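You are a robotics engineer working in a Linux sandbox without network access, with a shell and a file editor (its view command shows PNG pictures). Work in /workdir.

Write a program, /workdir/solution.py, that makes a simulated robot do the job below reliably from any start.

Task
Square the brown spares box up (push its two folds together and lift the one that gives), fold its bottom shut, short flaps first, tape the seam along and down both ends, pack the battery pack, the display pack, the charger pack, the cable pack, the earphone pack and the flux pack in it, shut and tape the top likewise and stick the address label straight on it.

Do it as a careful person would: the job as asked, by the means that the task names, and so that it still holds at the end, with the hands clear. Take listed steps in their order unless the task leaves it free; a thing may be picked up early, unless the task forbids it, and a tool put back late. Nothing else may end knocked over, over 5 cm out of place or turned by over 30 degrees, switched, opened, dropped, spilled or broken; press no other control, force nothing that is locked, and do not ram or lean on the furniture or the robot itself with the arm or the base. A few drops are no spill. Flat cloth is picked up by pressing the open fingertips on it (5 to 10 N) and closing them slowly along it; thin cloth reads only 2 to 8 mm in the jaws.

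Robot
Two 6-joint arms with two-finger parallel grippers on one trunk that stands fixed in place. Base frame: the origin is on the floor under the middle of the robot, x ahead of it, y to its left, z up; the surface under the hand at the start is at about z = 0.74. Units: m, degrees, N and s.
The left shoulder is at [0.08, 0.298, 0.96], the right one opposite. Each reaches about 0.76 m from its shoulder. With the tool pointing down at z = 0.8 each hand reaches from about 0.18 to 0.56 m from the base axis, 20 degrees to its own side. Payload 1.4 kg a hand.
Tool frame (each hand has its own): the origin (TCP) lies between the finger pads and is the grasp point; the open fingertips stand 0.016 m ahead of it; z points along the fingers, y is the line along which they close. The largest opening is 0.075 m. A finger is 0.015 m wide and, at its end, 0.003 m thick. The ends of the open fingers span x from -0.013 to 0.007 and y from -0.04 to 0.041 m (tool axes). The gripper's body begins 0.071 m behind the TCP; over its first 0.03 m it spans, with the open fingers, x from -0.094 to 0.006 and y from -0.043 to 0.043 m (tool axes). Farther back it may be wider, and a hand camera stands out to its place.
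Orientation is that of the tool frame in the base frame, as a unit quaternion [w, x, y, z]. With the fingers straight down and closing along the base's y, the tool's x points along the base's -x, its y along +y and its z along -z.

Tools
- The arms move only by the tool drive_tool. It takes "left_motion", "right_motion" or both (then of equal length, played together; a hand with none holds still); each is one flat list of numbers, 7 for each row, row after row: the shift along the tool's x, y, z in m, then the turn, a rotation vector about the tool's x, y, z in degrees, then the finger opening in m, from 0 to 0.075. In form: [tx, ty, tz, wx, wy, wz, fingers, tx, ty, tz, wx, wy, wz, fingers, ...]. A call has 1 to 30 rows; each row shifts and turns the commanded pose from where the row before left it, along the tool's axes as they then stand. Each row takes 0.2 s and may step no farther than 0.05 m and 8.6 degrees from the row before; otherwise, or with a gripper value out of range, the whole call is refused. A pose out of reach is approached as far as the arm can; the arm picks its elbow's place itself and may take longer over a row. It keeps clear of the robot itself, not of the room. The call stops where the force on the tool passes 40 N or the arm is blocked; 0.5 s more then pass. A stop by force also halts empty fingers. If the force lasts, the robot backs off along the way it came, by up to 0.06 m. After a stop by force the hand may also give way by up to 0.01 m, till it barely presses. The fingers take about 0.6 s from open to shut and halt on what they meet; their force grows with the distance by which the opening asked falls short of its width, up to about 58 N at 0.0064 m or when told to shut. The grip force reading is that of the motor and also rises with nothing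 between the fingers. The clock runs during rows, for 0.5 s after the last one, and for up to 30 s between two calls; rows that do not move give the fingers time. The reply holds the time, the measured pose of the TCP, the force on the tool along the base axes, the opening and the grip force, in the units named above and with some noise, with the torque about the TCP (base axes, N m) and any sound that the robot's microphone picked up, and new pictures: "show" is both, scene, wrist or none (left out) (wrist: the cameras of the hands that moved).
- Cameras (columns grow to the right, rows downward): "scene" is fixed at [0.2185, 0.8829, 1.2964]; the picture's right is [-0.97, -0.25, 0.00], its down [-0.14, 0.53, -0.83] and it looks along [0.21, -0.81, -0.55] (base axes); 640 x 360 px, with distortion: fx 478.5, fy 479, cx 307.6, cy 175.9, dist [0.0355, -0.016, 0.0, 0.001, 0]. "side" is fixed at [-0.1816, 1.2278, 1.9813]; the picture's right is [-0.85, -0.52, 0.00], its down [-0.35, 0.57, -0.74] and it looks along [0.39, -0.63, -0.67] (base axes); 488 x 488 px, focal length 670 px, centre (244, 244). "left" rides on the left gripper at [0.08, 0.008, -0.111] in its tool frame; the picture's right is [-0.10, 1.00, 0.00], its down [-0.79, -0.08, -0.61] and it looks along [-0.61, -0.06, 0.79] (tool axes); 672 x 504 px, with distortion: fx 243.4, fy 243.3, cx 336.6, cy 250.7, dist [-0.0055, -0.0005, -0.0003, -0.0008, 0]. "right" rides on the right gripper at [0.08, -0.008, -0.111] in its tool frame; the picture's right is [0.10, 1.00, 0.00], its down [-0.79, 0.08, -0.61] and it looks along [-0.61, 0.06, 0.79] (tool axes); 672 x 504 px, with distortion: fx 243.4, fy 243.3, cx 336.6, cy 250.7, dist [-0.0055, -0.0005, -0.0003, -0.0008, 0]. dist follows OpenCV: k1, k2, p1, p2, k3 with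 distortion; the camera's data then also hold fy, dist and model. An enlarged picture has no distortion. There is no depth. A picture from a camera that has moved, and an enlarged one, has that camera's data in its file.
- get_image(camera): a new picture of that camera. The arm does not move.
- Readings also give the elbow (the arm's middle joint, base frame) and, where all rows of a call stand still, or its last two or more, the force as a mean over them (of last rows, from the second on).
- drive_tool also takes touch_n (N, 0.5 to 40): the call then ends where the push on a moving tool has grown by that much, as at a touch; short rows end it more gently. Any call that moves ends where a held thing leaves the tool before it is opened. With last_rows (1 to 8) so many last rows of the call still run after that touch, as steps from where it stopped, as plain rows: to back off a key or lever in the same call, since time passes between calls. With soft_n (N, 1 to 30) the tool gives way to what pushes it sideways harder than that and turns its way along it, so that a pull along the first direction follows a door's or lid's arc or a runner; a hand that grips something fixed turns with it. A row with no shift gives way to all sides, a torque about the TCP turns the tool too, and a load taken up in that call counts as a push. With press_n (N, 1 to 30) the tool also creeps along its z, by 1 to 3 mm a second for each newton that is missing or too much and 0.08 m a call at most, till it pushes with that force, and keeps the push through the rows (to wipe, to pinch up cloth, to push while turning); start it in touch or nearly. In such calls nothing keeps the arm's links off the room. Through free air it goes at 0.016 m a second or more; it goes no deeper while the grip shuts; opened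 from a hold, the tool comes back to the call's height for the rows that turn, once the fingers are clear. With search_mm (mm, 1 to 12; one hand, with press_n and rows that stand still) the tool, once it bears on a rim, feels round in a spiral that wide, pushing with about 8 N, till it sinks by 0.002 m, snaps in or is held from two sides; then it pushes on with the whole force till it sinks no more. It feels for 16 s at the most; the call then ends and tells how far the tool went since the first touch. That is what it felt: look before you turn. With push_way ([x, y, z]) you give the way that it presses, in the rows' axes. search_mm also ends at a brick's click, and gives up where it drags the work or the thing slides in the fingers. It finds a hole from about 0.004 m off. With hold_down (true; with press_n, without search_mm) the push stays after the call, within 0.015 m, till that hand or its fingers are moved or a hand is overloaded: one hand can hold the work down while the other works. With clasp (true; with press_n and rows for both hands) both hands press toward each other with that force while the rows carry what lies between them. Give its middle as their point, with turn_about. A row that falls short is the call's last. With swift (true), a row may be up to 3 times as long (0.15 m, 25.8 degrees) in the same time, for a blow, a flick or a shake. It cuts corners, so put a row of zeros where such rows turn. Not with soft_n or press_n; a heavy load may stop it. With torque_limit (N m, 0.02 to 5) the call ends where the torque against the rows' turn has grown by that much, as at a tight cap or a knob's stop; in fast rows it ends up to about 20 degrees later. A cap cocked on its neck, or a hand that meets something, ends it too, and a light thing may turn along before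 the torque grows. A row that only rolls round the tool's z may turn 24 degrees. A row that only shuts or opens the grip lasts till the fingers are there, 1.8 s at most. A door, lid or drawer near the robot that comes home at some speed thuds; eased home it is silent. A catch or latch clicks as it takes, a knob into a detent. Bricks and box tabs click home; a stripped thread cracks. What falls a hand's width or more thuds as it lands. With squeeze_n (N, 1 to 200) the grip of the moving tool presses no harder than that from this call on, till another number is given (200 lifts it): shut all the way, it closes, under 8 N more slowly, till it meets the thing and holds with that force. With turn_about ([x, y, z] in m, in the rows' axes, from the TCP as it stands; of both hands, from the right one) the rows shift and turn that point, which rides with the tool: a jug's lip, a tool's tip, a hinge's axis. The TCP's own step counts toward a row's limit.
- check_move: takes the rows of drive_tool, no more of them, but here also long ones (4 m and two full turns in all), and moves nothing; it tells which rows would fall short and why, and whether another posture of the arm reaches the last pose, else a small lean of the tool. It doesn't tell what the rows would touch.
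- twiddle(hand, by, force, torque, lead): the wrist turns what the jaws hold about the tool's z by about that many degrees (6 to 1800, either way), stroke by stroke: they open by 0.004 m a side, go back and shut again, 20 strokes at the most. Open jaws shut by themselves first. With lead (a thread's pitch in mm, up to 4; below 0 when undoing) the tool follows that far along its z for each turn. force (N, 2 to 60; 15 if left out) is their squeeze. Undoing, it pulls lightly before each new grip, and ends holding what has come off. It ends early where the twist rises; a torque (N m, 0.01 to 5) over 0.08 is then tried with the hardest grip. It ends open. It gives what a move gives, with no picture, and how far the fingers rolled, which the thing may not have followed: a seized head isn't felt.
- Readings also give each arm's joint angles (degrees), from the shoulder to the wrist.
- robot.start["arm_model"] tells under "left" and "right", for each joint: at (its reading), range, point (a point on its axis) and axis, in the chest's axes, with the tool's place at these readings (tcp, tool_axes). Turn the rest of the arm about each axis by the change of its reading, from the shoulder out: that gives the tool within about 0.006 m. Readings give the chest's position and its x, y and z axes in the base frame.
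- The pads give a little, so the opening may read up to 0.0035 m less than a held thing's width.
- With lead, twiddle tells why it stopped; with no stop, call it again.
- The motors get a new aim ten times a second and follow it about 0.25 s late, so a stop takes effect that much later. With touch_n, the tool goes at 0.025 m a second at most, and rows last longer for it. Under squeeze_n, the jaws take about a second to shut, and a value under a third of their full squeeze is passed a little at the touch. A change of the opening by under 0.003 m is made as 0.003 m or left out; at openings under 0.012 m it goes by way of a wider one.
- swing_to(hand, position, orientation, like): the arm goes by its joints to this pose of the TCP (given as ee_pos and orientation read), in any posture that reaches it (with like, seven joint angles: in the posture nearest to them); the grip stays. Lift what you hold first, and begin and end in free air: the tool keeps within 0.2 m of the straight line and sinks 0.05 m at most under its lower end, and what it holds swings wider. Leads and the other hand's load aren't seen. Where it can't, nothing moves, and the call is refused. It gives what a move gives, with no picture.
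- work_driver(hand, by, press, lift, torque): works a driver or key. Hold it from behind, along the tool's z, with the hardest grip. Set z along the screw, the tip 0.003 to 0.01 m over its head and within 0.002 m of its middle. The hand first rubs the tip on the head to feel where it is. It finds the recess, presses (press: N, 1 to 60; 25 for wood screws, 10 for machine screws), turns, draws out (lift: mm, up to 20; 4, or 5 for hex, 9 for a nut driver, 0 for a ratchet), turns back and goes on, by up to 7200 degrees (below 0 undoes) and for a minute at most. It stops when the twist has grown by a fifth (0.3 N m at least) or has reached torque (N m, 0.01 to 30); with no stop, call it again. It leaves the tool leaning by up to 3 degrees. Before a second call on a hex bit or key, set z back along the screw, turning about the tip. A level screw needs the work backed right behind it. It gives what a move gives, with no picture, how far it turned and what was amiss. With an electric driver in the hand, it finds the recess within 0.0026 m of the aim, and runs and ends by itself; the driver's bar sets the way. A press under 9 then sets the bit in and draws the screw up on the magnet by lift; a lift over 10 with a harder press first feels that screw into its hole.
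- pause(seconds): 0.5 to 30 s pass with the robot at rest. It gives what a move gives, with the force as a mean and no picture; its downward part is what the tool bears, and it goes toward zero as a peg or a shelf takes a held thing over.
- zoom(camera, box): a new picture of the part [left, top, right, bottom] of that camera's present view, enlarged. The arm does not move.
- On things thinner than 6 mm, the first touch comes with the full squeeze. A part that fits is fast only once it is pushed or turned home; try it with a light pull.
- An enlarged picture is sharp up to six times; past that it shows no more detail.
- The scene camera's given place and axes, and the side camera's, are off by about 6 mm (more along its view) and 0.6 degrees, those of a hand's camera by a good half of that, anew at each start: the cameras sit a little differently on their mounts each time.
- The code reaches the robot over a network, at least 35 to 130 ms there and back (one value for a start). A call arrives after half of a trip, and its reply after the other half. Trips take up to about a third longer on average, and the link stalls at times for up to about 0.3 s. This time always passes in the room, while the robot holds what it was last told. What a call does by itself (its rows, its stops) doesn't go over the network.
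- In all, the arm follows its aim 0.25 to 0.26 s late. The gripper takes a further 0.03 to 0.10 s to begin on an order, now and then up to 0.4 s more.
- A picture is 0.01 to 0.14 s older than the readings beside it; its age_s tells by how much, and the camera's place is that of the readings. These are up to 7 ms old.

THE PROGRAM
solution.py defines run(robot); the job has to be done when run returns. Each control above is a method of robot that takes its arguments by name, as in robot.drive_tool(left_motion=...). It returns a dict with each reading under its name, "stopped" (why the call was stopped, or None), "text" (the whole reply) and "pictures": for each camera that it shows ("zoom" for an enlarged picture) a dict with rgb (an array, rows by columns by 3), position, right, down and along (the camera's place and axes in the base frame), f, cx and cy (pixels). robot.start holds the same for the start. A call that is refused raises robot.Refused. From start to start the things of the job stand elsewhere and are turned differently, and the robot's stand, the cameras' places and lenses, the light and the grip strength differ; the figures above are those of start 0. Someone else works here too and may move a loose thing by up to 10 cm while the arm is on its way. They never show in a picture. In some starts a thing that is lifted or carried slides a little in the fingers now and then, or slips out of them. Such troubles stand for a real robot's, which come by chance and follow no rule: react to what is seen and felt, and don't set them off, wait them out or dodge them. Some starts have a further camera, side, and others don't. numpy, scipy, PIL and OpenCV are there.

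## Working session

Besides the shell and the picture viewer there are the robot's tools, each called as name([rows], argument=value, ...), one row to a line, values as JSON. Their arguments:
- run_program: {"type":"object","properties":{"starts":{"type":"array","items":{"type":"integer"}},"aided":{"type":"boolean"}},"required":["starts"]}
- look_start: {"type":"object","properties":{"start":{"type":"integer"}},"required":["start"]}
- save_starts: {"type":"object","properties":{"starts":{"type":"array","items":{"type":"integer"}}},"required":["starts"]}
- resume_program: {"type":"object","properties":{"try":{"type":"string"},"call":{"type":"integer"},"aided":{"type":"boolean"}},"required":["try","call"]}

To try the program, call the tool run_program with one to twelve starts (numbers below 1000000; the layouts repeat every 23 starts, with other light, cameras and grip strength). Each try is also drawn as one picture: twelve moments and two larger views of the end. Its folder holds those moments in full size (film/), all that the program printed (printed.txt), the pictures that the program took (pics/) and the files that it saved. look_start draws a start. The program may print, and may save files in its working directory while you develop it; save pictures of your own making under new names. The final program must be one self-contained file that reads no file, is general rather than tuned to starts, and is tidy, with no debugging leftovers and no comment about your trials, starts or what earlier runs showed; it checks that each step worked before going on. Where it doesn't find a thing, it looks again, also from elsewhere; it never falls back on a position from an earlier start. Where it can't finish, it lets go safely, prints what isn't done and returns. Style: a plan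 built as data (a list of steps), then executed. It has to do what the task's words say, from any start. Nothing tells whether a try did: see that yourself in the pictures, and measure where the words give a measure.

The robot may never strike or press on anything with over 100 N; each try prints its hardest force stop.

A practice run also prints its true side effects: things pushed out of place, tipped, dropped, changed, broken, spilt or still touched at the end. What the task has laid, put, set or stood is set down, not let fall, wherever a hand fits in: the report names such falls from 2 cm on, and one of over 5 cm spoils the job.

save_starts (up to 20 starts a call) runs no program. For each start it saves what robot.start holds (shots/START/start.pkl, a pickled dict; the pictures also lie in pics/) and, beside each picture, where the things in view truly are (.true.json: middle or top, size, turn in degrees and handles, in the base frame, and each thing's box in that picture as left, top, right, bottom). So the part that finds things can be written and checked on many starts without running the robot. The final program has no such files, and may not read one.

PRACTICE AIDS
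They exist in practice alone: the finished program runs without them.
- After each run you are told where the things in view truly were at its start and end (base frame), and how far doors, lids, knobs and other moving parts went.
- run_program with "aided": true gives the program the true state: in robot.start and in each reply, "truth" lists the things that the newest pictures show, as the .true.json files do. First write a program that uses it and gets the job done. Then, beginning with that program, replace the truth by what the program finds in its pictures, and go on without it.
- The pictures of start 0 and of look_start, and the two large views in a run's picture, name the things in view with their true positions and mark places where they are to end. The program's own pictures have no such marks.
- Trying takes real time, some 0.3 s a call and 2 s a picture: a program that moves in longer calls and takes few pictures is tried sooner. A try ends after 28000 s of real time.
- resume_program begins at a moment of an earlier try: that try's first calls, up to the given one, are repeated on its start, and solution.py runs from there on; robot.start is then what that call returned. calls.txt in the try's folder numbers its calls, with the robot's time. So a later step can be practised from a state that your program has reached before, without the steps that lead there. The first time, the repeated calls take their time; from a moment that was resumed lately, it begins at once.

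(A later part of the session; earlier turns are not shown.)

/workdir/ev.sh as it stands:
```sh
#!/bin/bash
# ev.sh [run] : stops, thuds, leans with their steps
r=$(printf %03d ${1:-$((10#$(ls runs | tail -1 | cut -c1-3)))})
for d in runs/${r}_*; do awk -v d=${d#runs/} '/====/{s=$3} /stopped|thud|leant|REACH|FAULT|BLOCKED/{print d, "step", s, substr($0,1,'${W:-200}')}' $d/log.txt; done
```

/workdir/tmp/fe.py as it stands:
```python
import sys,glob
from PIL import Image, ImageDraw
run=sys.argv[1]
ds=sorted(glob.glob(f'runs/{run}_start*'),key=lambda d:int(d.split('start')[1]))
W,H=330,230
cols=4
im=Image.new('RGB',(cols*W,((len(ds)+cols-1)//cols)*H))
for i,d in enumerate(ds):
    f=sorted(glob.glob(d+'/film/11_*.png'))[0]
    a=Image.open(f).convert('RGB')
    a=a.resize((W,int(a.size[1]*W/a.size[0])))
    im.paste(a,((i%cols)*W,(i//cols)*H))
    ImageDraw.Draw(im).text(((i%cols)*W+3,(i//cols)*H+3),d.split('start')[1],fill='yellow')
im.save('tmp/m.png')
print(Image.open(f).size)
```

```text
truly, at the start (base frame, m): brown spares box middle [0.46, 0.017, 0.742], turned -59.0 degrees; battery pack middle [0.386, 0.258, 0.751], turned 99.0 degrees; brown spares box inside top [0.424, -0.005, 0.818], turned -59.0 degrees; display pack middle [0.509, 0.286, 0.752], turned 37.0 degrees; charger pack middle [0.491, 0.414, 0.758], turned 90.0 degrees; cable pack middle [0.645, 0.102, 0.754], turned 43.0 degrees; earphone pack middle [0.7, 0.379, 0.755], turned -84.0 degrees; flux pack middle [0.621, 0.218, 0.756], turned -29.0 degrees; address label middle [0.71, -0.429, 0.815], turned -81.0 degrees; rubber keypad middle [0.461, 0.675, 0.775], turned -90.0 degrees; brown spares box left bottom flap middle [0.371, 0.005, 0.748], turned to 0.0 degrees (shut 90.0, open 0.0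); brown spares box front bottom flap middle [0.386, -0.027, 0.742], turned to 0.0 degrees (shut 90.0, open 0.0); red front shell middle [0.485, 0.675, 0.774], turned -90.0 degrees; cracked display middle [0.509, 0.675, 0.774], turned -90.0 degrees; brown spares box back bottom flap middle [0.463, -0.156, 0.751], turned to 0.0 degrees (shut 90.0, open 0.0); brown spares box left wall middle [0.442, 0.047, 0.748], turned to 2.0 degrees (shut 90.0, open 0.0)
truly, at the end (base frame, m): brown spares box middle [0.474, 0.014, 0.79], turned -95.0 degrees; battery pack middle [0.429, -0.054, 0.758], turned -96.0 degrees; brown spares box inside top [0.398, 0.021, 0.748], turned -95.0 degrees; display pack middle [0.436, 0.014, 0.756], turned -95.0 degrees; charger pack middle [0.357, 0.03, 0.761], turned 84.0 degrees; cable pack middle [0.429, 0.017, 0.782], turned -95.0 degrees; earphone pack middle [0.345, -0.041, 0.762], turned -97.0 degrees; flux pack middle [0.346, 0.029, 0.795], turned 85.0 degrees; address label middle [0.421, 0.018, 0.84], turned -6.0 degrees; brown spares box left top flap middle [0.405, 0.093, 0.832], turned to 93.5 degrees (shut 90.0, open 0.0); brown spares box left wall middle [0.408, 0.131, 0.79], turned to 89.0 degrees (shut 90.0, open 0.0); brown spares box right top flap middle [0.39, -0.053, 0.834], turned to 90.0 degrees (shut 90.0, open 0.0); brown spares box right wall middle [0.387, -0.091, 0.79], turned to 89.0 degrees (shut 90.0, open 0.0); brown spares box back top flap middle [0.359, 0.022, 0.838], turned to 90.3 degrees (shut 90.0, open 0.0); red tape gun middle [0.483, -0.351, 0.769], turned 0.0 degrees; brown spares box back wall middle [0.321, 0.026, 0.79], turned to 91.0 degrees (shut 90.0, open 0.0)
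truly, parts that move: brown spares box left bottom flap turns from 90 (shut) to 0 (open) degrees: 0 at the start, -0.1 to 155.5 on the way, 91 at the end; brown spares box front bottom flap turns from 90 (shut) to 0 (open) degrees: 0 at the start, -1.5 to 90.4 on the way, 90 at the end; brown spares box back bottom flap turns from 90 (shut) to 0 (open) degrees: 0 at the start, -18.2 to 90.5 on the way, 90 at the end; brown spares box left wall turns from 90 (shut) to 0 (open) degrees: 2 at the start, 2 to 135 on the way, 89 at the end; brown spares box back wall turns from 90 (shut) to 0 (open) degrees: 178 at the start, 45 to 178 on the way, 91 at the end; brown spares box back top flap turns from 90 (shut) to 0 (open) degrees: 0 at the start, -0.9 to 90.5 on the way, 90.3 at the end; brown spares box left top flap turns from 90 (shut) to 0 (open) degrees: 0 at the start, -0.1 to 154.3 on the way, 93.5 at the end; brown spares box right bottom flap turns from 90 (shut) to 0 (open) degrees: -0 at the start, -0.1 to 154 on the way, 89.7 at the end
The box is packed, taped and labelled.

start 141: the program ran to its end; ended at 1610 s after 1080 calls; force stops 0; side effects: none; picture: runs/107_start141/film.png
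truly, at the start (base frame, m): brown spares box middle [0.339, 0.038, 0.742], turned -88.0 degrees; battery pack middle [0.455, 0.322, 0.751], turned -152.0 degrees; brown spares box inside top [0.297, 0.037, 0.818], turned -88.0 degrees; display pack middle [0.283, 0.263, 0.752], turned -77.0 degrees; charger pack middle [0.233, 0.391, 0.758], turned 167.0 degrees; cable pack middle [0.542, 0.142, 0.754], turned -8.0 degrees; earphone pack middle [0.355, 0.357, 0.755], turned -95.0 degrees; flux pack middle [0.587, 0.302, 0.756], turned 104.0 degrees; address label middle [0.495, -0.447, 0.815], turned -90.0 degrees; brown spares box back bottom flap middle [0.257, -0.114, 0.751], turned to 0.0 degrees (shut 90.0, open 0.0); brown spares box front bottom flap middle [0.253, 0.036, 0.742], turned to 0.0 degrees (shut 90.0, open 0.0); brown spares box back wall middle [0.344, -0.112, 0.751], turned to 178.0 degrees (shut 90.0, open 0.0); brown spares box left bottom flap middle [0.255, 0.071, 0.748], turned to 0.0 degrees (shut 90.0, open 0.0); brown spares box left wall middle [0.338, 0.073, 0.748], turned to 2.0 degrees (shut 90.0, open 0.0); brown spares box back top flap middle [0.43, -0.109, 0.751], turned to 0.0 degrees (shut 90.0, open 0.0); brown spares box front top flap middle [0.425, 0.041, 0.742], turned to 0.0 degrees (shut 90.0, open 0.0)
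truly, at the end (base frame, m): brown spares box middle [0.473, 0.001, 0.79], turned -100.0 degrees; battery pack middle [0.423, -0.061, 0.758], turned 81.0 degrees; brown spares box inside top [0.398, 0.014, 0.748], turned -100.0 degrees; display pack middle [0.435, 0.007, 0.756], turned 80.0 degrees; charger pack middle [0.359, 0.029, 0.761], turned 80.0 degrees; cable pack middle [0.428, 0.012, 0.782], turned 80.0 degrees; earphone pack middle [0.343, -0.046, 0.762], turned -101.0 degrees; flux pack middle [0.351, 0.031, 0.795], turned -10.0 degrees; address label middle [0.421, 0.009, 0.84], turned -11.0 degrees; red tape gun middle [0.382, -0.303, 0.769], turned 1.0 degrees; brown spares box left top flap middle [0.41, 0.085, 0.832], turned to 93.1 degrees (shut 90.0, open 0.0); brown spares box left wall middle [0.416, 0.123, 0.79], turned to 89.0 degrees (shut 90.0, open 0.0); brown spares box right wall middle [0.379, -0.098, 0.79], turned to 89.0 degrees (shut 90.0, open 0.0); brown spares box right top flap middle [0.385, -0.06, 0.834], turned to 90.0 degrees (shut 90.0, open 0.0); brown spares box back top flap middle [0.359, 0.018, 0.838], turned to 90.3 degrees (shut 90.0, open 0.0); brown spares box back wall middle [0.321, 0.024, 0.79], turned to 91.0 degrees (shut 90.0, open 0.0)
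truly, parts that move: brown spares box back bottom flap turns from 90 (shut) to 0 (open) degrees: 0 at the start, -17.3 to 90.5 on the way, 90 at the end; brown spares box front bottom flap turns from 90 (shut) to 0 (open) degrees: 0 at the start, 0 to 90.4 on the way, 90 at the end; brown spares box back wall turns from 90 (shut) to 0 (open) degrees: 178 at the start, 45 to 178 on the way, 91 at the end; brown spares box left bottom flap turns from 90 (shut) to 0 (open) degrees: 0 at the start, 0 to 154.9 on the way, 90.6 at the end; brown spares box left wall turns from 90 (shut) to 0 (open) degrees: 2 at the start, 2 to 135 on the way, 89 at the end; brown spares box back top flap turns from 90 (shut) to 0 (open) degrees: 0 at the start, -0.9 to 90.5 on the way, 90.3 at the end; brown spares box front top flap turns from 90 (shut) to 0 (open) degrees: 0 at the start, -0.3 to 90.5 on the way, 90.3 at the end; brown spares box left top flap turns from 90 (shut) to 0 (open) degrees: 0 at the start, 0 to 153.6 on the way, 93.1 at the end
The box is packed, taped and labelled.

start 142: the program ran to its end; ended at 1667 s after 1102 calls; force stops 0; side effects: none; picture: runs/107_start142/film.png
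truly, at the start (base frame, m): brown spares box middle [0.382, 0.133, 0.742], turned -104.0 degrees; battery pack middle [0.545, 0.422, 0.751], turned -47.0 degrees; brown spares box inside top [0.341, 0.143, 0.818], turned -104.0 degrees; display pack middle [0.347, 0.518, 0.752], turned -171.0 degrees; charger pack middle [0.456, 0.303, 0.758], turned 53.0 degrees; cable pack middle [0.412, 0.406, 0.754], turned -86.0 degrees; earphone pack middle [0.24, 0.371, 0.755], turned 69.0 degrees; flux pack middle [0.331, 0.329, 0.756], turned -90.0 degrees; address label middle [0.613, -0.255, 0.815], turned -118.0 degrees; brown spares box back bottom flap middle [0.262, 0.007, 0.751], turned to 0.0 degrees (shut 90.0, open 0.0); brown spares box back wall middle [0.346, -0.013, 0.751], turned to 178.0 degrees (shut 90.0, open 0.0); brown spares box front bottom flap middle [0.298, 0.153, 0.742], turned to 0.0 degrees (shut 90.0, open 0.0); brown spares box back top flap middle [0.43, -0.034, 0.751], turned to 0.0 degrees (shut 90.0, open 0.0); brown spares box left bottom flap middle [0.31, 0.186, 0.748], turned to 0.0 degrees (shut 90.0, open 0.0); brown spares box left wall middle [0.39, 0.167, 0.748], turned to 2.0 degrees (shut 90.0, open 0.0); brown spares box front top flap middle [0.466, 0.112, 0.742], turned to 0.0 degrees (shut 90.0, open 0.0)
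truly, at the end (base frame, m): brown spares box middle [0.475, 0.015, 0.79], turned -94.0 degrees; battery pack middle [0.431, -0.053, 0.758], turned 86.0 degrees; brown spares box inside top [0.399, 0.021, 0.748], turned -94.0 degrees; display pack middle [0.436, 0.018, 0.756], turned -94.0 degrees; charger pack middle [0.36, 0.031, 0.761], turned 86.0 degrees; cable pack middle [0.434, 0.022, 0.782], turned 85.0 degrees; earphone pack middle [0.348, -0.044, 0.762], turned 85.0 degrees; flux pack middle [0.351, 0.029, 0.795], turned -5.0 degrees; address label middle [0.424, 0.014, 0.84], turned -6.0 degrees; red tape gun middle [0.362, -0.211, 0.769], turned -4.0 degrees; brown spares box left top flap middle [0.404, 0.093, 0.832], turned to 93.3 degrees (shut 90.0, open 0.0); brown spares box left wall middle [0.406, 0.131, 0.79], turned to 89.0 degrees (shut 90.0, open 0.0); brown spares box right top flap middle [0.392, -0.054, 0.834], turned to 90.0 degrees (shut 90.0, open 0.0); brown spares box right wall middle [0.39, -0.092, 0.79], turned to 89.0 degrees (shut 90.0, open 0.0); brown spares box back top flap middle [0.36, 0.021, 0.838], turned to 90.3 degrees (shut 90.0, open 0.0); brown spares box back wall middle [0.322, 0.024, 0.79], turned to 91.0 degrees (shut 90.0, open 0.0)
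truly, parts that move: brown spares box back bottom flap turns from 90 (shut) to 0 (open) degrees: 0 at the start, -18 to 90.5 on the way, 90 at the end; brown spares box back wall turns from 90 (shut) to 0 (open) degrees: 178 at the start, 45 to 178 on the way, 91 at the end; brown spares box front bottom flap turns from 90 (shut) to 0 (open) degrees: 0 at the start, -1.4 to 90.5 on the way, 90 at the end; brown spares box back top flap turns from 90 (shut) to 0 (open) degrees: 0 at the start, -0.6 to 90.5 on the way, 90.3 at the end; brown spares box left bottom flap turns from 90 (shut) to 0 (open) degrees: 0 at the start, 0 to 154.8 on the way, 90.6 at the end; brown spares box left wall turns from 90 (shut) to 0 (open) degrees: 2 at the start, 2 to 135 on the way, 89 at the end; brown spares box front top flap turns from 90 (shut) to 0 (open) degrees: 0 at the start, -0.2 to 90.5 on the way, 90.3 at the end; brown spares box right wall turns from 90 (shut) to 0 (open) degrees: 2 at the start, 2 to 135 on the way, 89 at the end
The box is packed, taped and labelled.

start 143: the program ran to its end; ended at 1590 s after 1100 calls; force stops 0; side effects: none; picture: runs/107_start143/film.png
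truly, at the start (base frame, m): brown spares box middle [0.396, 0.023, 0.742], turned -79.0 degrees; battery pack middle [0.428, 0.411, 0.751], turned 71.0 degrees; brown spares box inside top [0.355, 0.015, 0.818], turned -79.0 degrees; display pack middle [0.687, 0.363, 0.752], turned -155.0 degrees; charger pack middle [0.47, 0.286, 0.758], turned 73.0 degrees; cable pack middle [0.61, 0.091, 0.754], turned -122.0 degrees; earphone pack middle [0.366, 0.2, 0.755], turned -68.0 degrees; flux pack middle [0.662, 0.238, 0.756], turned -99.0 degrees; address label middle [0.593, -0.453, 0.815], turned -92.0 degrees; brown spares box front bottom flap middle [0.312, 0.007, 0.742], turned to 0.0 degrees (shut 90.0, open 0.0); brown spares box left bottom flap middle [0.309, 0.042, 0.748], turned to 0.0 degrees (shut 90.0, open 0.0); brown spares box back bottom flap middle [0.341, -0.14, 0.751], turned to 0.0 degrees (shut 90.0, open 0.0); brown spares box left wall middle [0.39, 0.058, 0.748], turned to 2.0 degrees (shut 90.0, open 0.0); brown spares box back wall middle [0.425, -0.124, 0.751], turned to 178.0 degrees (shut 90.0, open 0.0); brown spares box left top flap middle [0.47, 0.074, 0.748], turned to 0.0 degrees (shut 90.0, open 0.0); brown spares box front top flap middle [0.481, 0.04, 0.742], turned to 0.0 degrees (shut 90.0, open 0.0)
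truly, at the end (base frame, m): brown spares box middle [0.481, 0.011, 0.79], turned -94.0 degrees; battery pack middle [0.438, -0.057, 0.758], turned -94.0 degrees; brown spares box inside top [0.405, 0.017, 0.748], turned -94.0 degrees; display pack middle [0.443, 0.011, 0.756], turned 87.0 degrees; charger pack middle [0.362, 0.027, 0.761], turned 85.0 degrees; cable pack middle [0.436, 0.016, 0.782], turned 86.0 degrees; earphone pack middle [0.354, -0.047, 0.762], turned -95.0 degrees; flux pack middle [0.353, 0.027, 0.795], turned 176.0 degrees; address label middle [0.431, 0.015, 0.84], turned -6.0 degrees; brown spares box left top flap middle [0.41, 0.089, 0.832], turned to 93.1 degrees (shut 90.0, open 0.0); brown spares box left wall middle [0.412, 0.127, 0.79], turned to 89.1 degrees (shut 90.0, open 0.0); brown spares box right top flap middle [0.399, -0.058, 0.834], turned to 90.0 degrees (shut 90.0, open 0.0); brown spares box right wall middle [0.397, -0.096, 0.79], turned to 89.1 degrees (shut 90.0, open 0.0); red tape gun middle [0.475, -0.291, 0.769], turned -9.0 degrees; brown spares box back top flap middle [0.366, 0.017, 0.838], turned to 90.3 degrees (shut 90.0, open 0.0); brown spares box back wall middle [0.328, 0.02, 0.79], turned to 90.9 degrees (shut 90.0, open 0.0)
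truly, parts that move: brown spares box front bottom flap turns from 90 (shut) to 0 (open) degrees: 0 at the start, -1.3 to 90.4 on the way, 90 at the end; brown spares box left bottom flap turns from 90 (shut) to 0 (open) degrees: 0 at the start, -0.1 to 154 on the way, 90 at the end; brown spares box back bottom flap turns from 90 (shut) to 0 (open) degrees: 0 at the start, -18.2 to 90.5 on the way, 90 at the end; brown spares box left wall turns from 90 (shut) to 0 (open) degrees: 2 at the start, 2 to 135 on the way, 89.1 at the end; brown spares box back wall turns from 90 (shut) to 0 (open) degrees: 178 at the start, 45 to 178 on the way, 90.9 at the end; brown spares box left top flap turns from 90 (shut) to 0 (open) degrees: 0 at the start, 0 to 153.6 on the way, 93.1 at the end; brown spares box front top flap turns from 90 (shut) to 0 (open) degrees: 0 at the start, -0.4 to 90.5 on the way, 90.3 at the end; brown spares box back top flap turns from 90 (shut) to 0 (open) degrees: 0 at the start, -0.9 to 90.5 on the way, 90.3 at the end
The box is packed, taped and labelled.

start 144: the program ran to its end; ended at 1697 s after 1106 calls; force stops 0; side effects: none; picture: runs/107_start144/film.png
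truly, at the start (base frame, m): brown spares box middle [0.329, 0.084, 0.742], turned -84.0 degrees; battery pack middle [0.324, 0.257, 0.751], turned 23.0 degrees; brown spares box inside top [0.287, 0.079, 0.818], turned -84.0 degrees; display pack middle [0.634, 0.257, 0.752], turned -13.0 degrees; charger pack middle [0.438, 0.337, 0.758], turned 54.0 degrees; cable pack middle [0.312, 0.376, 0.754], turned -175.0 degrees; earphone pack middle [0.23, 0.302, 0.755], turned 36.0 degrees; flux pack middle [0.498, 0.174, 0.756], turned -80.0 degrees; address label middle [0.579, -0.451, 0.815], turned -86.0 degrees; brown spares box back bottom flap middle [0.258, -0.074, 0.751], turned to 0.0 degrees (shut 90.0, open 0.0); brown spares box back wall middle [0.344, -0.065, 0.751], turned to 178.0 degrees (shut 90.0, open 0.0); brown spares box front bottom flap middle [0.243, 0.075, 0.742], turned to 0.0 degrees (shut 90.0, open 0.0); brown spares box left bottom flap middle [0.243, 0.11, 0.748], turned to 0.0 degrees (shut 90.0, open 0.0); brown spares box left wall middle [0.325, 0.119, 0.748], turned to 2.0 degrees (shut 90.0, open 0.0); brown spares box back top flap middle [0.43, -0.057, 0.751], turned to 0.0 degrees (shut 90.0, open 0.0); brown spares box front top flap middle [0.415, 0.093, 0.742], turned to 0.0 degrees (shut 90.0, open 0.0)
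truly, at the end (base frame, m): brown spares box middle [0.493, 0.014, 0.79], turned -94.0 degrees; battery pack middle [0.449, -0.052, 0.758], turned -95.0 degrees; brown spares box inside top [0.416, 0.019, 0.748], turned -94.0 degrees; display pack middle [0.454, 0.017, 0.756], turned 88.0 degrees; charger pack middle [0.373, 0.027, 0.761], turned 87.0 degrees; cable pack middle [0.451, 0.018, 0.782], turned -93.0 degrees; earphone pack middle [0.366, -0.044, 0.762], turned 84.0 degrees; flux pack middle [0.363, 0.028, 0.795], turned 177.0 degrees; address label middle [0.435, 0.014, 0.84], turned -1.0 degrees; red tape gun middle [0.365, -0.307, 0.769], turned 5.0 degrees; brown spares box left top flap middle [0.422, 0.092, 0.832], turned to 93.6 degrees (shut 90.0, open 0.0); brown spares box left wall middle [0.424, 0.13, 0.79], turned to 89.0 degrees (shut 90.0, open 0.0); brown spares box right top flap middle [0.41, -0.055, 0.834], turned to 90.0 degrees (shut 90.0, open 0.0); brown spares box right wall middle [0.408, -0.093, 0.79], turned to 89.0 degrees (shut 90.0, open 0.0); brown spares box back top flap middle [0.377, 0.02, 0.838], turned to 90.3 degrees (shut 90.0, open 0.0); brown spares box back wall middle [0.339, 0.022, 0.79], turned to 91.0 degrees (shut 90.0, open 0.0)
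truly, parts that move: brown spares box back bottom flap turns from 90 (shut) to 0 (open) degrees: 0 at the start, -17.5 to 90.5 on the way, 90 at the end; brown spares box back wall turns from 90 (shut) to 0 (open) degrees: 178 at the start, 45 to 178 on the way, 91 at the end; brown spares box front bottom flap turns from 90 (shut) to 0 (open) degrees: 0 at the start, -1.5 to 90.4 on the way, 90 at the end; brown spares box left bottom flap turns from 90 (shut) to 0 (open) degrees: 0 at the start, 0 to 155.3 on the way, 90.9 at the end; brown spares box left wall turns from 90 (shut) to 0 (open) degrees: 2 at the start, 2 to 135 on the way, 89 at the end; brown spares box back top flap turns from 90 (shut) to 0 (open) degrees: 0 at the start, -1 to 90.5 on the way, 90.3 at the end; brown spares box front top flap turns from 90 (shut) to 0 (open) degrees: 0 at the start, -0.3 to 90.5 on the way, 90.3 at the end; brown spares box left top flap turns from 90 (shut) to 0 (open) degrees: 0 at the start, 0 to 154.4 on the way, 93.6 at the end
The box is packed, taped and labelled.

start 145: the program ran to its end; ended at 1826 s after 1171 calls; force stops 0; side effects: none; picture: runs/107_start145/film.png
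truly, at the start (base frame, m): brown spares box middle [0.36, 0.105, 0.742], turned -90.0 degrees; battery pack middle [0.23, 0.282, 0.751], turned -3.0 degrees; brown spares box inside top [0.318, 0.105, 0.818], turned -90.0 degrees; display pack middle [0.28, 0.461, 0.752], turned 34.0 degrees; charger pack middle [0.562, 0.052, 0.758], turned -112.0 degrees; cable pack middle [0.519, 0.193, 0.754], turned 179.0 degrees; earphone pack middle [0.546, -0.048, 0.755], turned 59.0 degrees; flux pack middle [0.316, 0.253, 0.756], turned 139.0 degrees; address label middle [0.495, -0.397, 0.815], turned -90.0 degrees; red tape gun middle [0.383, -0.249, 0.769], turned 2.0 degrees; brown spares box left bottom flap middle [0.278, 0.14, 0.748], turned to 0.0 degrees (shut 90.0, open 0.0); brown spares box left wall middle [0.36, 0.14, 0.748], turned to 2.0 degrees (shut 90.0, open 0.0); label feeder middle [0.521, -0.397, 0.777], turned -90.0 degrees; brown spares box front bottom flap middle [0.274, 0.105, 0.742], turned to 0.0 degrees (shut 90.0, open 0.0); brown spares box left top flap middle [0.442, 0.14, 0.748], turned to 0.0 degrees (shut 90.0, open 0.0); brown spares box front top flap middle [0.446, 0.105, 0.742], turned to 0.0 degrees (shut 90.0, open 0.0)
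truly, at the end (base frame, m): brown spares box middle [0.477, 0.014, 0.79], turned -94.0 degrees; battery pack middle [0.43, -0.055, 0.758], turned 85.0 degrees; brown spares box inside top [0.401, 0.02, 0.748], turned -94.0 degrees; display pack middle [0.437, 0.016, 0.756], turned 86.0 degrees; charger pack middle [0.357, 0.03, 0.761], turned -95.0 degrees; cable pack middle [0.433, 0.018, 0.781], turned 85.0 degrees; earphone pack middle [0.349, -0.043, 0.762], turned 85.0 degrees; flux pack middle [0.347, 0.031, 0.795], turned -94.0 degrees; address label middle [0.427, 0.014, 0.84], turned -6.0 degrees; red tape gun middle [0.378, -0.251, 0.769], turned 3.0 degrees; brown spares box left top flap middle [0.407, 0.092, 0.832], turned to 93.3 degrees (shut 90.0, open 0.0); brown spares box left wall middle [0.409, 0.13, 0.79], turned to 89.0 degrees (shut 90.0, open 0.0); brown spares box right top flap middle [0.394, -0.055, 0.834], turned to 90.0 degrees (shut 90.0, open 0.0); brown spares box right wall middle [0.392, -0.093, 0.79], turned to 89.0 degrees (shut 90.0, open 0.0); brown spares box back top flap middle [0.362, 0.021, 0.838], turned to 90.3 degrees (shut 90.0, open 0.0); brown spares box back wall middle [0.324, 0.024, 0.79], turned to 91.0 degrees (shut 90.0, open 0.0)
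truly, parts that move: brown spares box left bottom flap turns from 90 (shut) to 0 (open) degrees: 0 at the start, 0 to 154.7 on the way, 90.5 at the end; brown spares box left wall turns from 90 (shut) to 0 (open) degrees: 2 at the start, 2 to 135 on the way, 89 at the end; brown spares box front bottom flap turns from 90 (shut) to 0 (open) degrees: 0 at the start, -0.7 to 90.4 on the way, 90 at the end; brown spares box left top flap turns from 90 (shut) to 0 (open) degrees: 0 at the start, 0 to 153.8 on the way, 93.3 at the end; brown spares box front top flap turns from 90 (shut) to 0 (open) degrees: 0 at the start, -0.3 to 90.5 on the way, 90.3 at the end; brown spares box right bottom flap turns from 90 (shut) to 0 (open) degrees: -0 at the start, -0 to 154.1 on the way, 89.8 at the end; brown spares box right wall turns from 90 (shut) to 0 (open) degrees: 2 at the start, 2 to 135 on the way, 89 at the end; brown spares box back bottom flap turns from 90 (shut) to 0 (open) degrees: 0 at the start, -18.3 to 90.4 on the way, 90 at the end
The box is packed, taped and labelled.
```

```bash
cd /workdir; ./final.py; cp solution.py tmp/final_v4.py; python3 tmp/mine.py 107 | grep -v "^find\|^count \(most\|stood\|more\|carry\)" | cut -c1-170; ./ev.sh 107 | cut -c1-170 | head -30; python3 tmp/fe.py 107
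```

```text
undefined set()
unused set()
attrs never read set()
2213 lines; over 140: 20 over 120: 95
bare 127 med 1.00 0@107:137/2 0@107:139/14 0@107:140/13 0@107:143/16 0.2@107:138/15 1@107:121/12 1@107:121/13
close .45 55 med 0.91 0.62@107:127/24 0.8@107:139/24 0.84@107:127/6 0.84@107:142/24 0.84@107:142/24 0.85@107:127/9 0.85@107:139/6
count MISSED 8 med -1.00 -2@107:145/2 -1@107:127/2 -1@107:129/17 -1@107:137/2 -1@107:139/14 -1@107:140/13 -1@107:141/17
count clear 12 med -3.00 -6@107:137/2 -6@107:145/2 -3@107:121/2 -3@107:127/2 -3@107:140/2 -3@107:143/2 -3@107:144/2
count dragged 17 med -1.00 -3@107:137/2 -3@107:145/2 -2@107:140/2 -2@107:143/2 -1@107:121/2 -1@107:127/13 -1@107:129/15
count shoved 72 med -2.00 -4@107:127/20 -4@107:139/20 -2@107:121/10 -2@107:121/11 -2@107:121/18 -2@107:121/20 -2@107:121/23
crack -F 45 med -16.00 -25@107:140/3 -25@107:143/3 -22@107:127/3 -22@107:137/3 -22@107:138/3 -22@107:139/3 -22@107:140/3
fine 12 med 0.83 0.81@107:127/0 0.82@107:138/0 0.82@107:142/0 0.83@107:141/0 0.83@107:143/0 0.83@107:121/0 0.83@107:139/0
grip .5 196 med 0.95 0.22@107:140/22 0.55@107:129/22 0.55@107:129/22 0.55@107:137/9 0.55@107:137/9 0.56@107:129/9 0.57@107:129/9
labelend 12 med 1.00 0.99@107:121/26 0.99@107:140/26 0.99@107:137/26 1@107:139/26 1@107:142/26 1@107:144/26 1@107:127/26
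labelfit 12 med 0.85 0.7@107:138/25 0.74@107:144/25 0.74@107:121/25 0.82@107:142/25 0.84@107:143/25 0.84@107:141/25 0.85@107:145/25
lying .6 49 med 0.88 0.76@107:127/3 0.79@107:121/3 0.8@107:142/3 0.81@107:139/3 0.83@107:143/3 0.83@107:141/3 0.83@107:121/3
standing .6 271 med 0.83 0.67@107:127/7 0.67@107:138/7 0.68@107:129/7 0.69@107:127/14 0.69@107:127/15 0.71@107:142/22 0.71@107:143/7
107_start129 step 17 [743] TEXT (heard: thud stopped in row 7 (left hand): the held thing left the tool; the commanded pose is now the measured one)
107_start140 step 22 [893] TEXT (stopped in row 7 (right hand): the held thing left the tool; the commanded pose is now the measured one)
107_start140 step 24 [1155] TEXT (stopped in row 1 (right hand): the held thing left the tool; the commanded pose is now the measured one)
107_start142 step 24 [1003] TEXT (stopped in row 1 (right hand): the held thing left the tool; the commanded pose is now the measured one)
107_start145 step 2 [108] TEXT (stopped in row 5 (left hand): the held thing left the tool; the commanded pose is now the measured one)
107_start145 step 2 [128] TEXT (stopped in row 3 (left hand): the held thing left the tool; the commanded pose is now the measured one)
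(640, 400)
```

View /workdir/tmp/m.png

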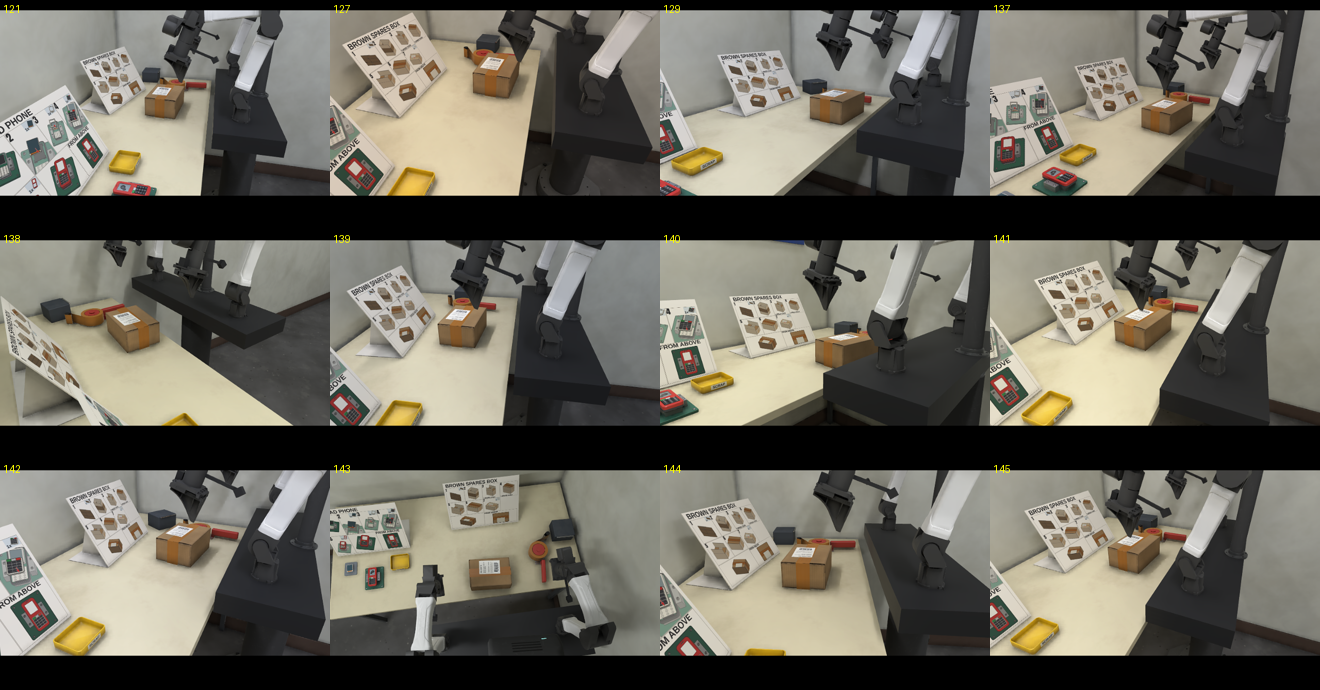

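run_program(starts=[146,147,148,149,150,151,152,153,154,155,156,157])

```text
start 146: the program ran to its end; ended at 1658 s after 1104 calls; force stops 0; side effects: none; picture: runs/108_start146/film.png
truly, at the start (base frame, m): brown spares box middle [0.319, 0.105, 0.742], turned -85.0 degrees; battery pack middle [0.54, 0.064, 0.751], turned 66.0 degrees; brown spares box inside top [0.277, 0.101, 0.818], turned -85.0 degrees; display pack middle [0.335, 0.286, 0.752], turned 48.0 degrees; charger pack middle [0.336, 0.493, 0.758], turned -167.0 degrees; cable pack middle [0.448, 0.457, 0.754], turned 105.0 degrees; earphone pack middle [0.54, 0.366, 0.755], turned 9.0 degrees; flux pack middle [0.634, 0.313, 0.756], turned 3.0 degrees; address label middle [0.555, -0.403, 0.815], turned -92.0 degrees; brown spares box back bottom flap middle [0.245, -0.052, 0.751], turned to 0.0 degrees (shut 90.0, open 0.0); brown spares box back wall middle [0.331, -0.045, 0.751], turned to 178.0 degrees (shut 90.0, open 0.0); brown spares box front bottom flap middle [0.233, 0.098, 0.742], turned to 0.0 degrees (shut 90.0, open 0.0); brown spares box left bottom flap middle [0.234, 0.133, 0.748], turned to 0.0 degrees (shut 90.0, open 0.0); brown spares box left wall middle [0.316, 0.14, 0.748], turned to 2.0 degrees (shut 90.0, open 0.0); brown spares box back top flap middle [0.417, -0.038, 0.751], turned to 0.0 degrees (shut 90.0, open 0.0); brown spares box front top flap middle [0.405, 0.112, 0.742], turned to 0.0 degrees (shut 90.0, open 0.0)
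truly, at the end (base frame, m): brown spares box middle [0.497, 0.017, 0.79], turned -93.0 degrees; battery pack middle [0.455, -0.051, 0.758], turned -93.0 degrees; brown spares box inside top [0.421, 0.022, 0.748], turned -93.0 degrees; display pack middle [0.458, 0.021, 0.756], turned -92.0 degrees; charger pack middle [0.383, 0.03, 0.761], turned 87.0 degrees; cable pack middle [0.456, 0.021, 0.782], turned -93.0 degrees; earphone pack middle [0.373, -0.041, 0.762], turned 85.0 degrees; flux pack middle [0.37, 0.033, 0.795], turned 87.0 degrees; address label middle [0.443, 0.02, 0.84], turned -4.0 degrees; red tape gun middle [0.429, -0.238, 0.769], turned -5.0 degrees; brown spares box left top flap middle [0.425, 0.094, 0.832], turned to 93.3 degrees (shut 90.0, open 0.0); brown spares box left wall middle [0.427, 0.132, 0.79], turned to 89.0 degrees (shut 90.0, open 0.0); brown spares box right top flap middle [0.416, -0.053, 0.834], turned to 90.0 degrees (shut 90.0, open 0.0); brown spares box right wall middle [0.414, -0.091, 0.79], turned to 89.0 degrees (shut 90.0, open 0.0); brown spares box back top flap middle [0.382, 0.021, 0.838], turned to 90.3 degrees (shut 90.0, open 0.0); brown spares box back wall middle [0.344, 0.024, 0.79], turned to 91.0 degrees (shut 90.0, open 0.0)
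truly, parts that move: brown spares box back bottom flap turns from 90 (shut) to 0 (open) degrees: 0 at the start, -18.2 to 90.5 on the way, 90 at the end; brown spares box back wall turns from 90 (shut) to 0 (open) degrees: 178 at the start, 45 to 178 on the way, 91 at the end; brown spares box front bottom flap turns from 90 (shut) to 0 (open) degrees: 0 at the start, 0 to 90.4 on the way, 90 at the end; brown spares box left bottom flap turns from 90 (shut) to 0 (open) degrees: 0 at the start, 0 to 154.3 on the way, 90.3 at the end; brown spares box left wall turns from 90 (shut) to 0 (open) degrees: 2 at the start, 2 to 135 on the way, 89 at the end; brown spares box back top flap turns from 90 (shut) to 0 (open) degrees: 0 at the start, -1 to 90.5 on the way, 90.3 at the end; brown spares box front top flap turns from 90 (shut) to 0 (open) degrees: 0 at the start, -0.8 to 90.5 on the way, 90.3 at the end; brown spares box right wall turns from 90 (shut) to 0 (open) degrees: 2 at the start, 2 to 135 on the way, 89 at the end
The box is packed, taped and labelled.

start 147: the program ran to its end; ended at 1787 s after 1209 calls; force stops 0; side effects: none; picture: runs/108_start147/film.png
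truly, at the start (base frame, m): brown spares box middle [0.521, 0.133, 0.742], turned -98.0 degrees; battery pack middle [0.43, 0.491, 0.751], turned -145.0 degrees; brown spares box inside top [0.479, 0.139, 0.818], turned -98.0 degrees; display pack middle [0.71, 0.351, 0.752], turned -107.0 degrees; charger pack middle [0.708, 0.2, 0.758], turned -112.0 degrees; cable pack middle [0.598, 0.474, 0.754], turned 77.0 degrees; earphone pack middle [0.55, 0.312, 0.755], turned 124.0 degrees; flux pack middle [0.502, 0.407, 0.756], turned 96.0 degrees; address label middle [0.657, -0.348, 0.815], turned -91.0 degrees; brown spares box back bottom flap middle [0.414, -0.003, 0.751], turned to 0.0 degrees (shut 90.0, open 0.0); brown spares box right bottom flap middle [0.412, -0.038, 0.744], turned to -0.0 degrees (shut 90.0, open 0.0); brown spares box back wall middle [0.499, -0.015, 0.751], turned to 178.0 degrees (shut 90.0, open 0.0); brown spares box front bottom flap middle [0.436, 0.146, 0.742], turned to 0.0 degrees (shut 90.0, open 0.0); brown spares box left bottom flap middle [0.445, 0.18, 0.748], turned to 0.0 degrees (shut 90.0, open 0.0); brown spares box left wall middle [0.526, 0.168, 0.748], turned to 2.0 degrees (shut 90.0, open 0.0); red tape gun middle [0.514, -0.197, 0.769], turned 1.0 degrees
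truly, at the end (base frame, m): brown spares box middle [0.519, 0.016, 0.79], turned -93.0 degrees; battery pack middle [0.477, -0.05, 0.758], turned 87.0 degrees; brown spares box inside top [0.443, 0.02, 0.748], turned -93.0 degrees; display pack middle [0.479, 0.017, 0.756], turned 87.0 degrees; charger pack middle [0.398, 0.03, 0.761], turned -93.0 degrees; cable pack middle [0.477, 0.022, 0.782], turned -91.0 degrees; earphone pack middle [0.395, -0.044, 0.762], turned 85.0 degrees; flux pack middle [0.395, 0.029, 0.795], turned -4.0 degrees; address label middle [0.47, 0.017, 0.84], turned -6.0 degrees; brown spares box left top flap middle [0.447, 0.093, 0.832], turned to 92.8 degrees (shut 90.0, open 0.0); brown spares box left wall middle [0.449, 0.131, 0.79], turned to 89.0 degrees (shut 90.0, open 0.0); brown spares box right top flap middle [0.438, -0.054, 0.834], turned to 90.0 degrees (shut 90.0, open 0.0); brown spares box right wall middle [0.436, -0.093, 0.79], turned to 89.0 degrees (shut 90.0, open 0.0); brown spares box back top flap middle [0.404, 0.02, 0.838], turned to 90.3 degrees (shut 90.0, open 0.0); brown spares box back wall middle [0.366, 0.022, 0.79], turned to 91.0 degrees (shut 90.0, open 0.0); red tape gun middle [0.516, -0.2, 0.769], turned 1.0 degrees
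truly, parts that move: brown spares box back bottom flap turns from 90 (shut) to 0 (open) degrees: 0 at the start, -16.3 to 90.4 on the way, 90 at the end; brown spares box right bottom flap turns from 90 (shut) to 0 (open) degrees: -0 at the start, -0 to 152.7 on the way, 89.7 at the end; brown spares box back wall turns from 90 (shut) to 0 (open) degrees: 178 at the start, 45 to 178 on the way, 91 at the end; brown spares box front bottom flap turns from 90 (shut) to 0 (open) degrees: 0 at the start, 0 to 90.4 on the way, 90 at the end; brown spares box left bottom flap turns from 90 (shut) to 0 (open) degrees: 0 at the start, 0 to 154 on the way, 90 at the end; brown spares box left wall turns from 90 (shut) to 0 (open) degrees: 2 at the start, 2 to 135 on the way, 89 at the end; brown spares box back top flap turns from 90 (shut) to 0 (open) degrees: 0 at the start, -0.8 to 90.5 on the way, 90.3 at the end; brown spares box right wall turns from 90 (shut) to 0 (open) degrees: 2 at the start, 2 to 135 on the way, 89 at the end
The box is packed, taped and labelled.

start 148: the program ran to its end; ended at 214 s after 117 calls; force stops 0; side effects: none; picture: runs/108_start148/film.png
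truly, at the start (base frame, m): brown spares box middle [0.411, 0.144, 0.742], turned -104.0 degrees; battery pack middle [0.229, 0.284, 0.751], turned 7.0 degrees; brown spares box inside top [0.37, 0.154, 0.818], turned -104.0 degrees; display pack middle [0.28, 0.389, 0.752], turned 90.0 degrees; charger pack middle [0.607, 0.253, 0.758], turned -81.0 degrees; cable pack middle [0.294, 0.489, 0.754], turned 71.0 degrees; earphone pack middle [0.559, 0.38, 0.755], turned 134.0 degrees; flux pack middle [0.423, 0.327, 0.756], turned -124.0 degrees; address label middle [0.483, -0.401, 0.815], turned -95.0 degrees; brown spares box back bottom flap middle [0.291, 0.02, 0.751], turned to 0.0 degrees (shut 90.0, open 0.0); brown spares box back wall middle [0.375, -0.001, 0.751], turned to 178.0 degrees (shut 90.0, open 0.0); brown spares box front bottom flap middle [0.327, 0.165, 0.742], turned to 0.0 degrees (shut 90.0, open 0.0); brown spares box left bottom flap middle [0.34, 0.198, 0.748], turned to 0.0 degrees (shut 90.0, open 0.0); brown spares box back top flap middle [0.459, -0.022, 0.751], turned to 0.0 degrees (shut 90.0, open 0.0); brown spares box left wall middle [0.42, 0.178, 0.748], turned to 2.0 degrees (shut 90.0, open 0.0); brown spares box front top flap middle [0.495, 0.123, 0.742], turned to 0.0 degrees (shut 90.0, open 0.0)
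truly, at the end (base frame, m): brown spares box middle [0.411, 0.144, 0.742], turned -104.0 degrees; battery pack middle [0.229, 0.284, 0.751], turned 7.0 degrees; brown spares box inside top [0.37, 0.154, 0.818], turned -104.0 degrees; display pack middle [0.28, 0.389, 0.752], turned 90.0 degrees; charger pack middle [0.492, 0.338, 0.77], turned -54.0 degrees; cable pack middle [0.294, 0.489, 0.754], turned 71.0 degrees; earphone pack middle [0.559, 0.379, 0.755], turned 134.0 degrees; flux pack middle [0.385, 0.424, 0.756], turned -9.0 degrees; address label middle [0.483, -0.401, 0.815], turned -95.0 degrees; red tape gun middle [0.384, -0.238, 0.769], turned -2.0 degrees; brown spares box left bottom flap middle [0.34, 0.198, 0.748], turned to 0.0 degrees (shut 90.0, open 0.0); brown spares box front bottom flap middle [0.327, 0.165, 0.742], turned to 0.0 degrees (shut 90.0, open 0.0); brown spares box left wall middle [0.42, 0.178, 0.748], turned to 2.0 degrees (shut 90.0, open 0.0); label feeder middle [0.509, -0.403, 0.777], turned -95.0 degrees; brown spares box left top flap middle [0.5, 0.158, 0.748], turned to 0.0 degrees (shut 90.0, open 0.0); brown spares box right wall middle [0.366, -0.036, 0.744], turned to 2.0 degrees (shut 90.0, open 0.0)
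truly, parts that move: brown spares box back bottom flap turns from 90 (shut) to 0 (open) degrees: 0 at the start, 0 to 0 on the way, 0 at the end; brown spares box back wall turns from 90 (shut) to 0 (open) degrees: 178 at the start, 178 to 178 on the way, 178 at the end; brown spares box front bottom flap turns from 90 (shut) to 0 (open) degrees: 0 at the start, 0 to 0 on the way, 0 at the end; brown spares box left bottom flap turns from 90 (shut) to 0 (open) degrees: 0 at the start, 0 to 0 on the way, 0 at the end; brown spares box back top flap turns from 90 (shut) to 0 (open) degrees: 0 at the start, 0 to 0 on the way, 0 at the end; brown spares box left wall turns from 90 (shut) to 0 (open) degrees: 2 at the start, 2 to 2 on the way, 2 at the end; brown spares box front top flap turns from 90 (shut) to 0 (open) degrees: 0 at the start, 0 to 0 on the way, 0 at the end; brown spares box right wall turns from 90 (shut) to 0 (open) degrees: 2 at the start, 2 to 2 on the way, 2 at the end
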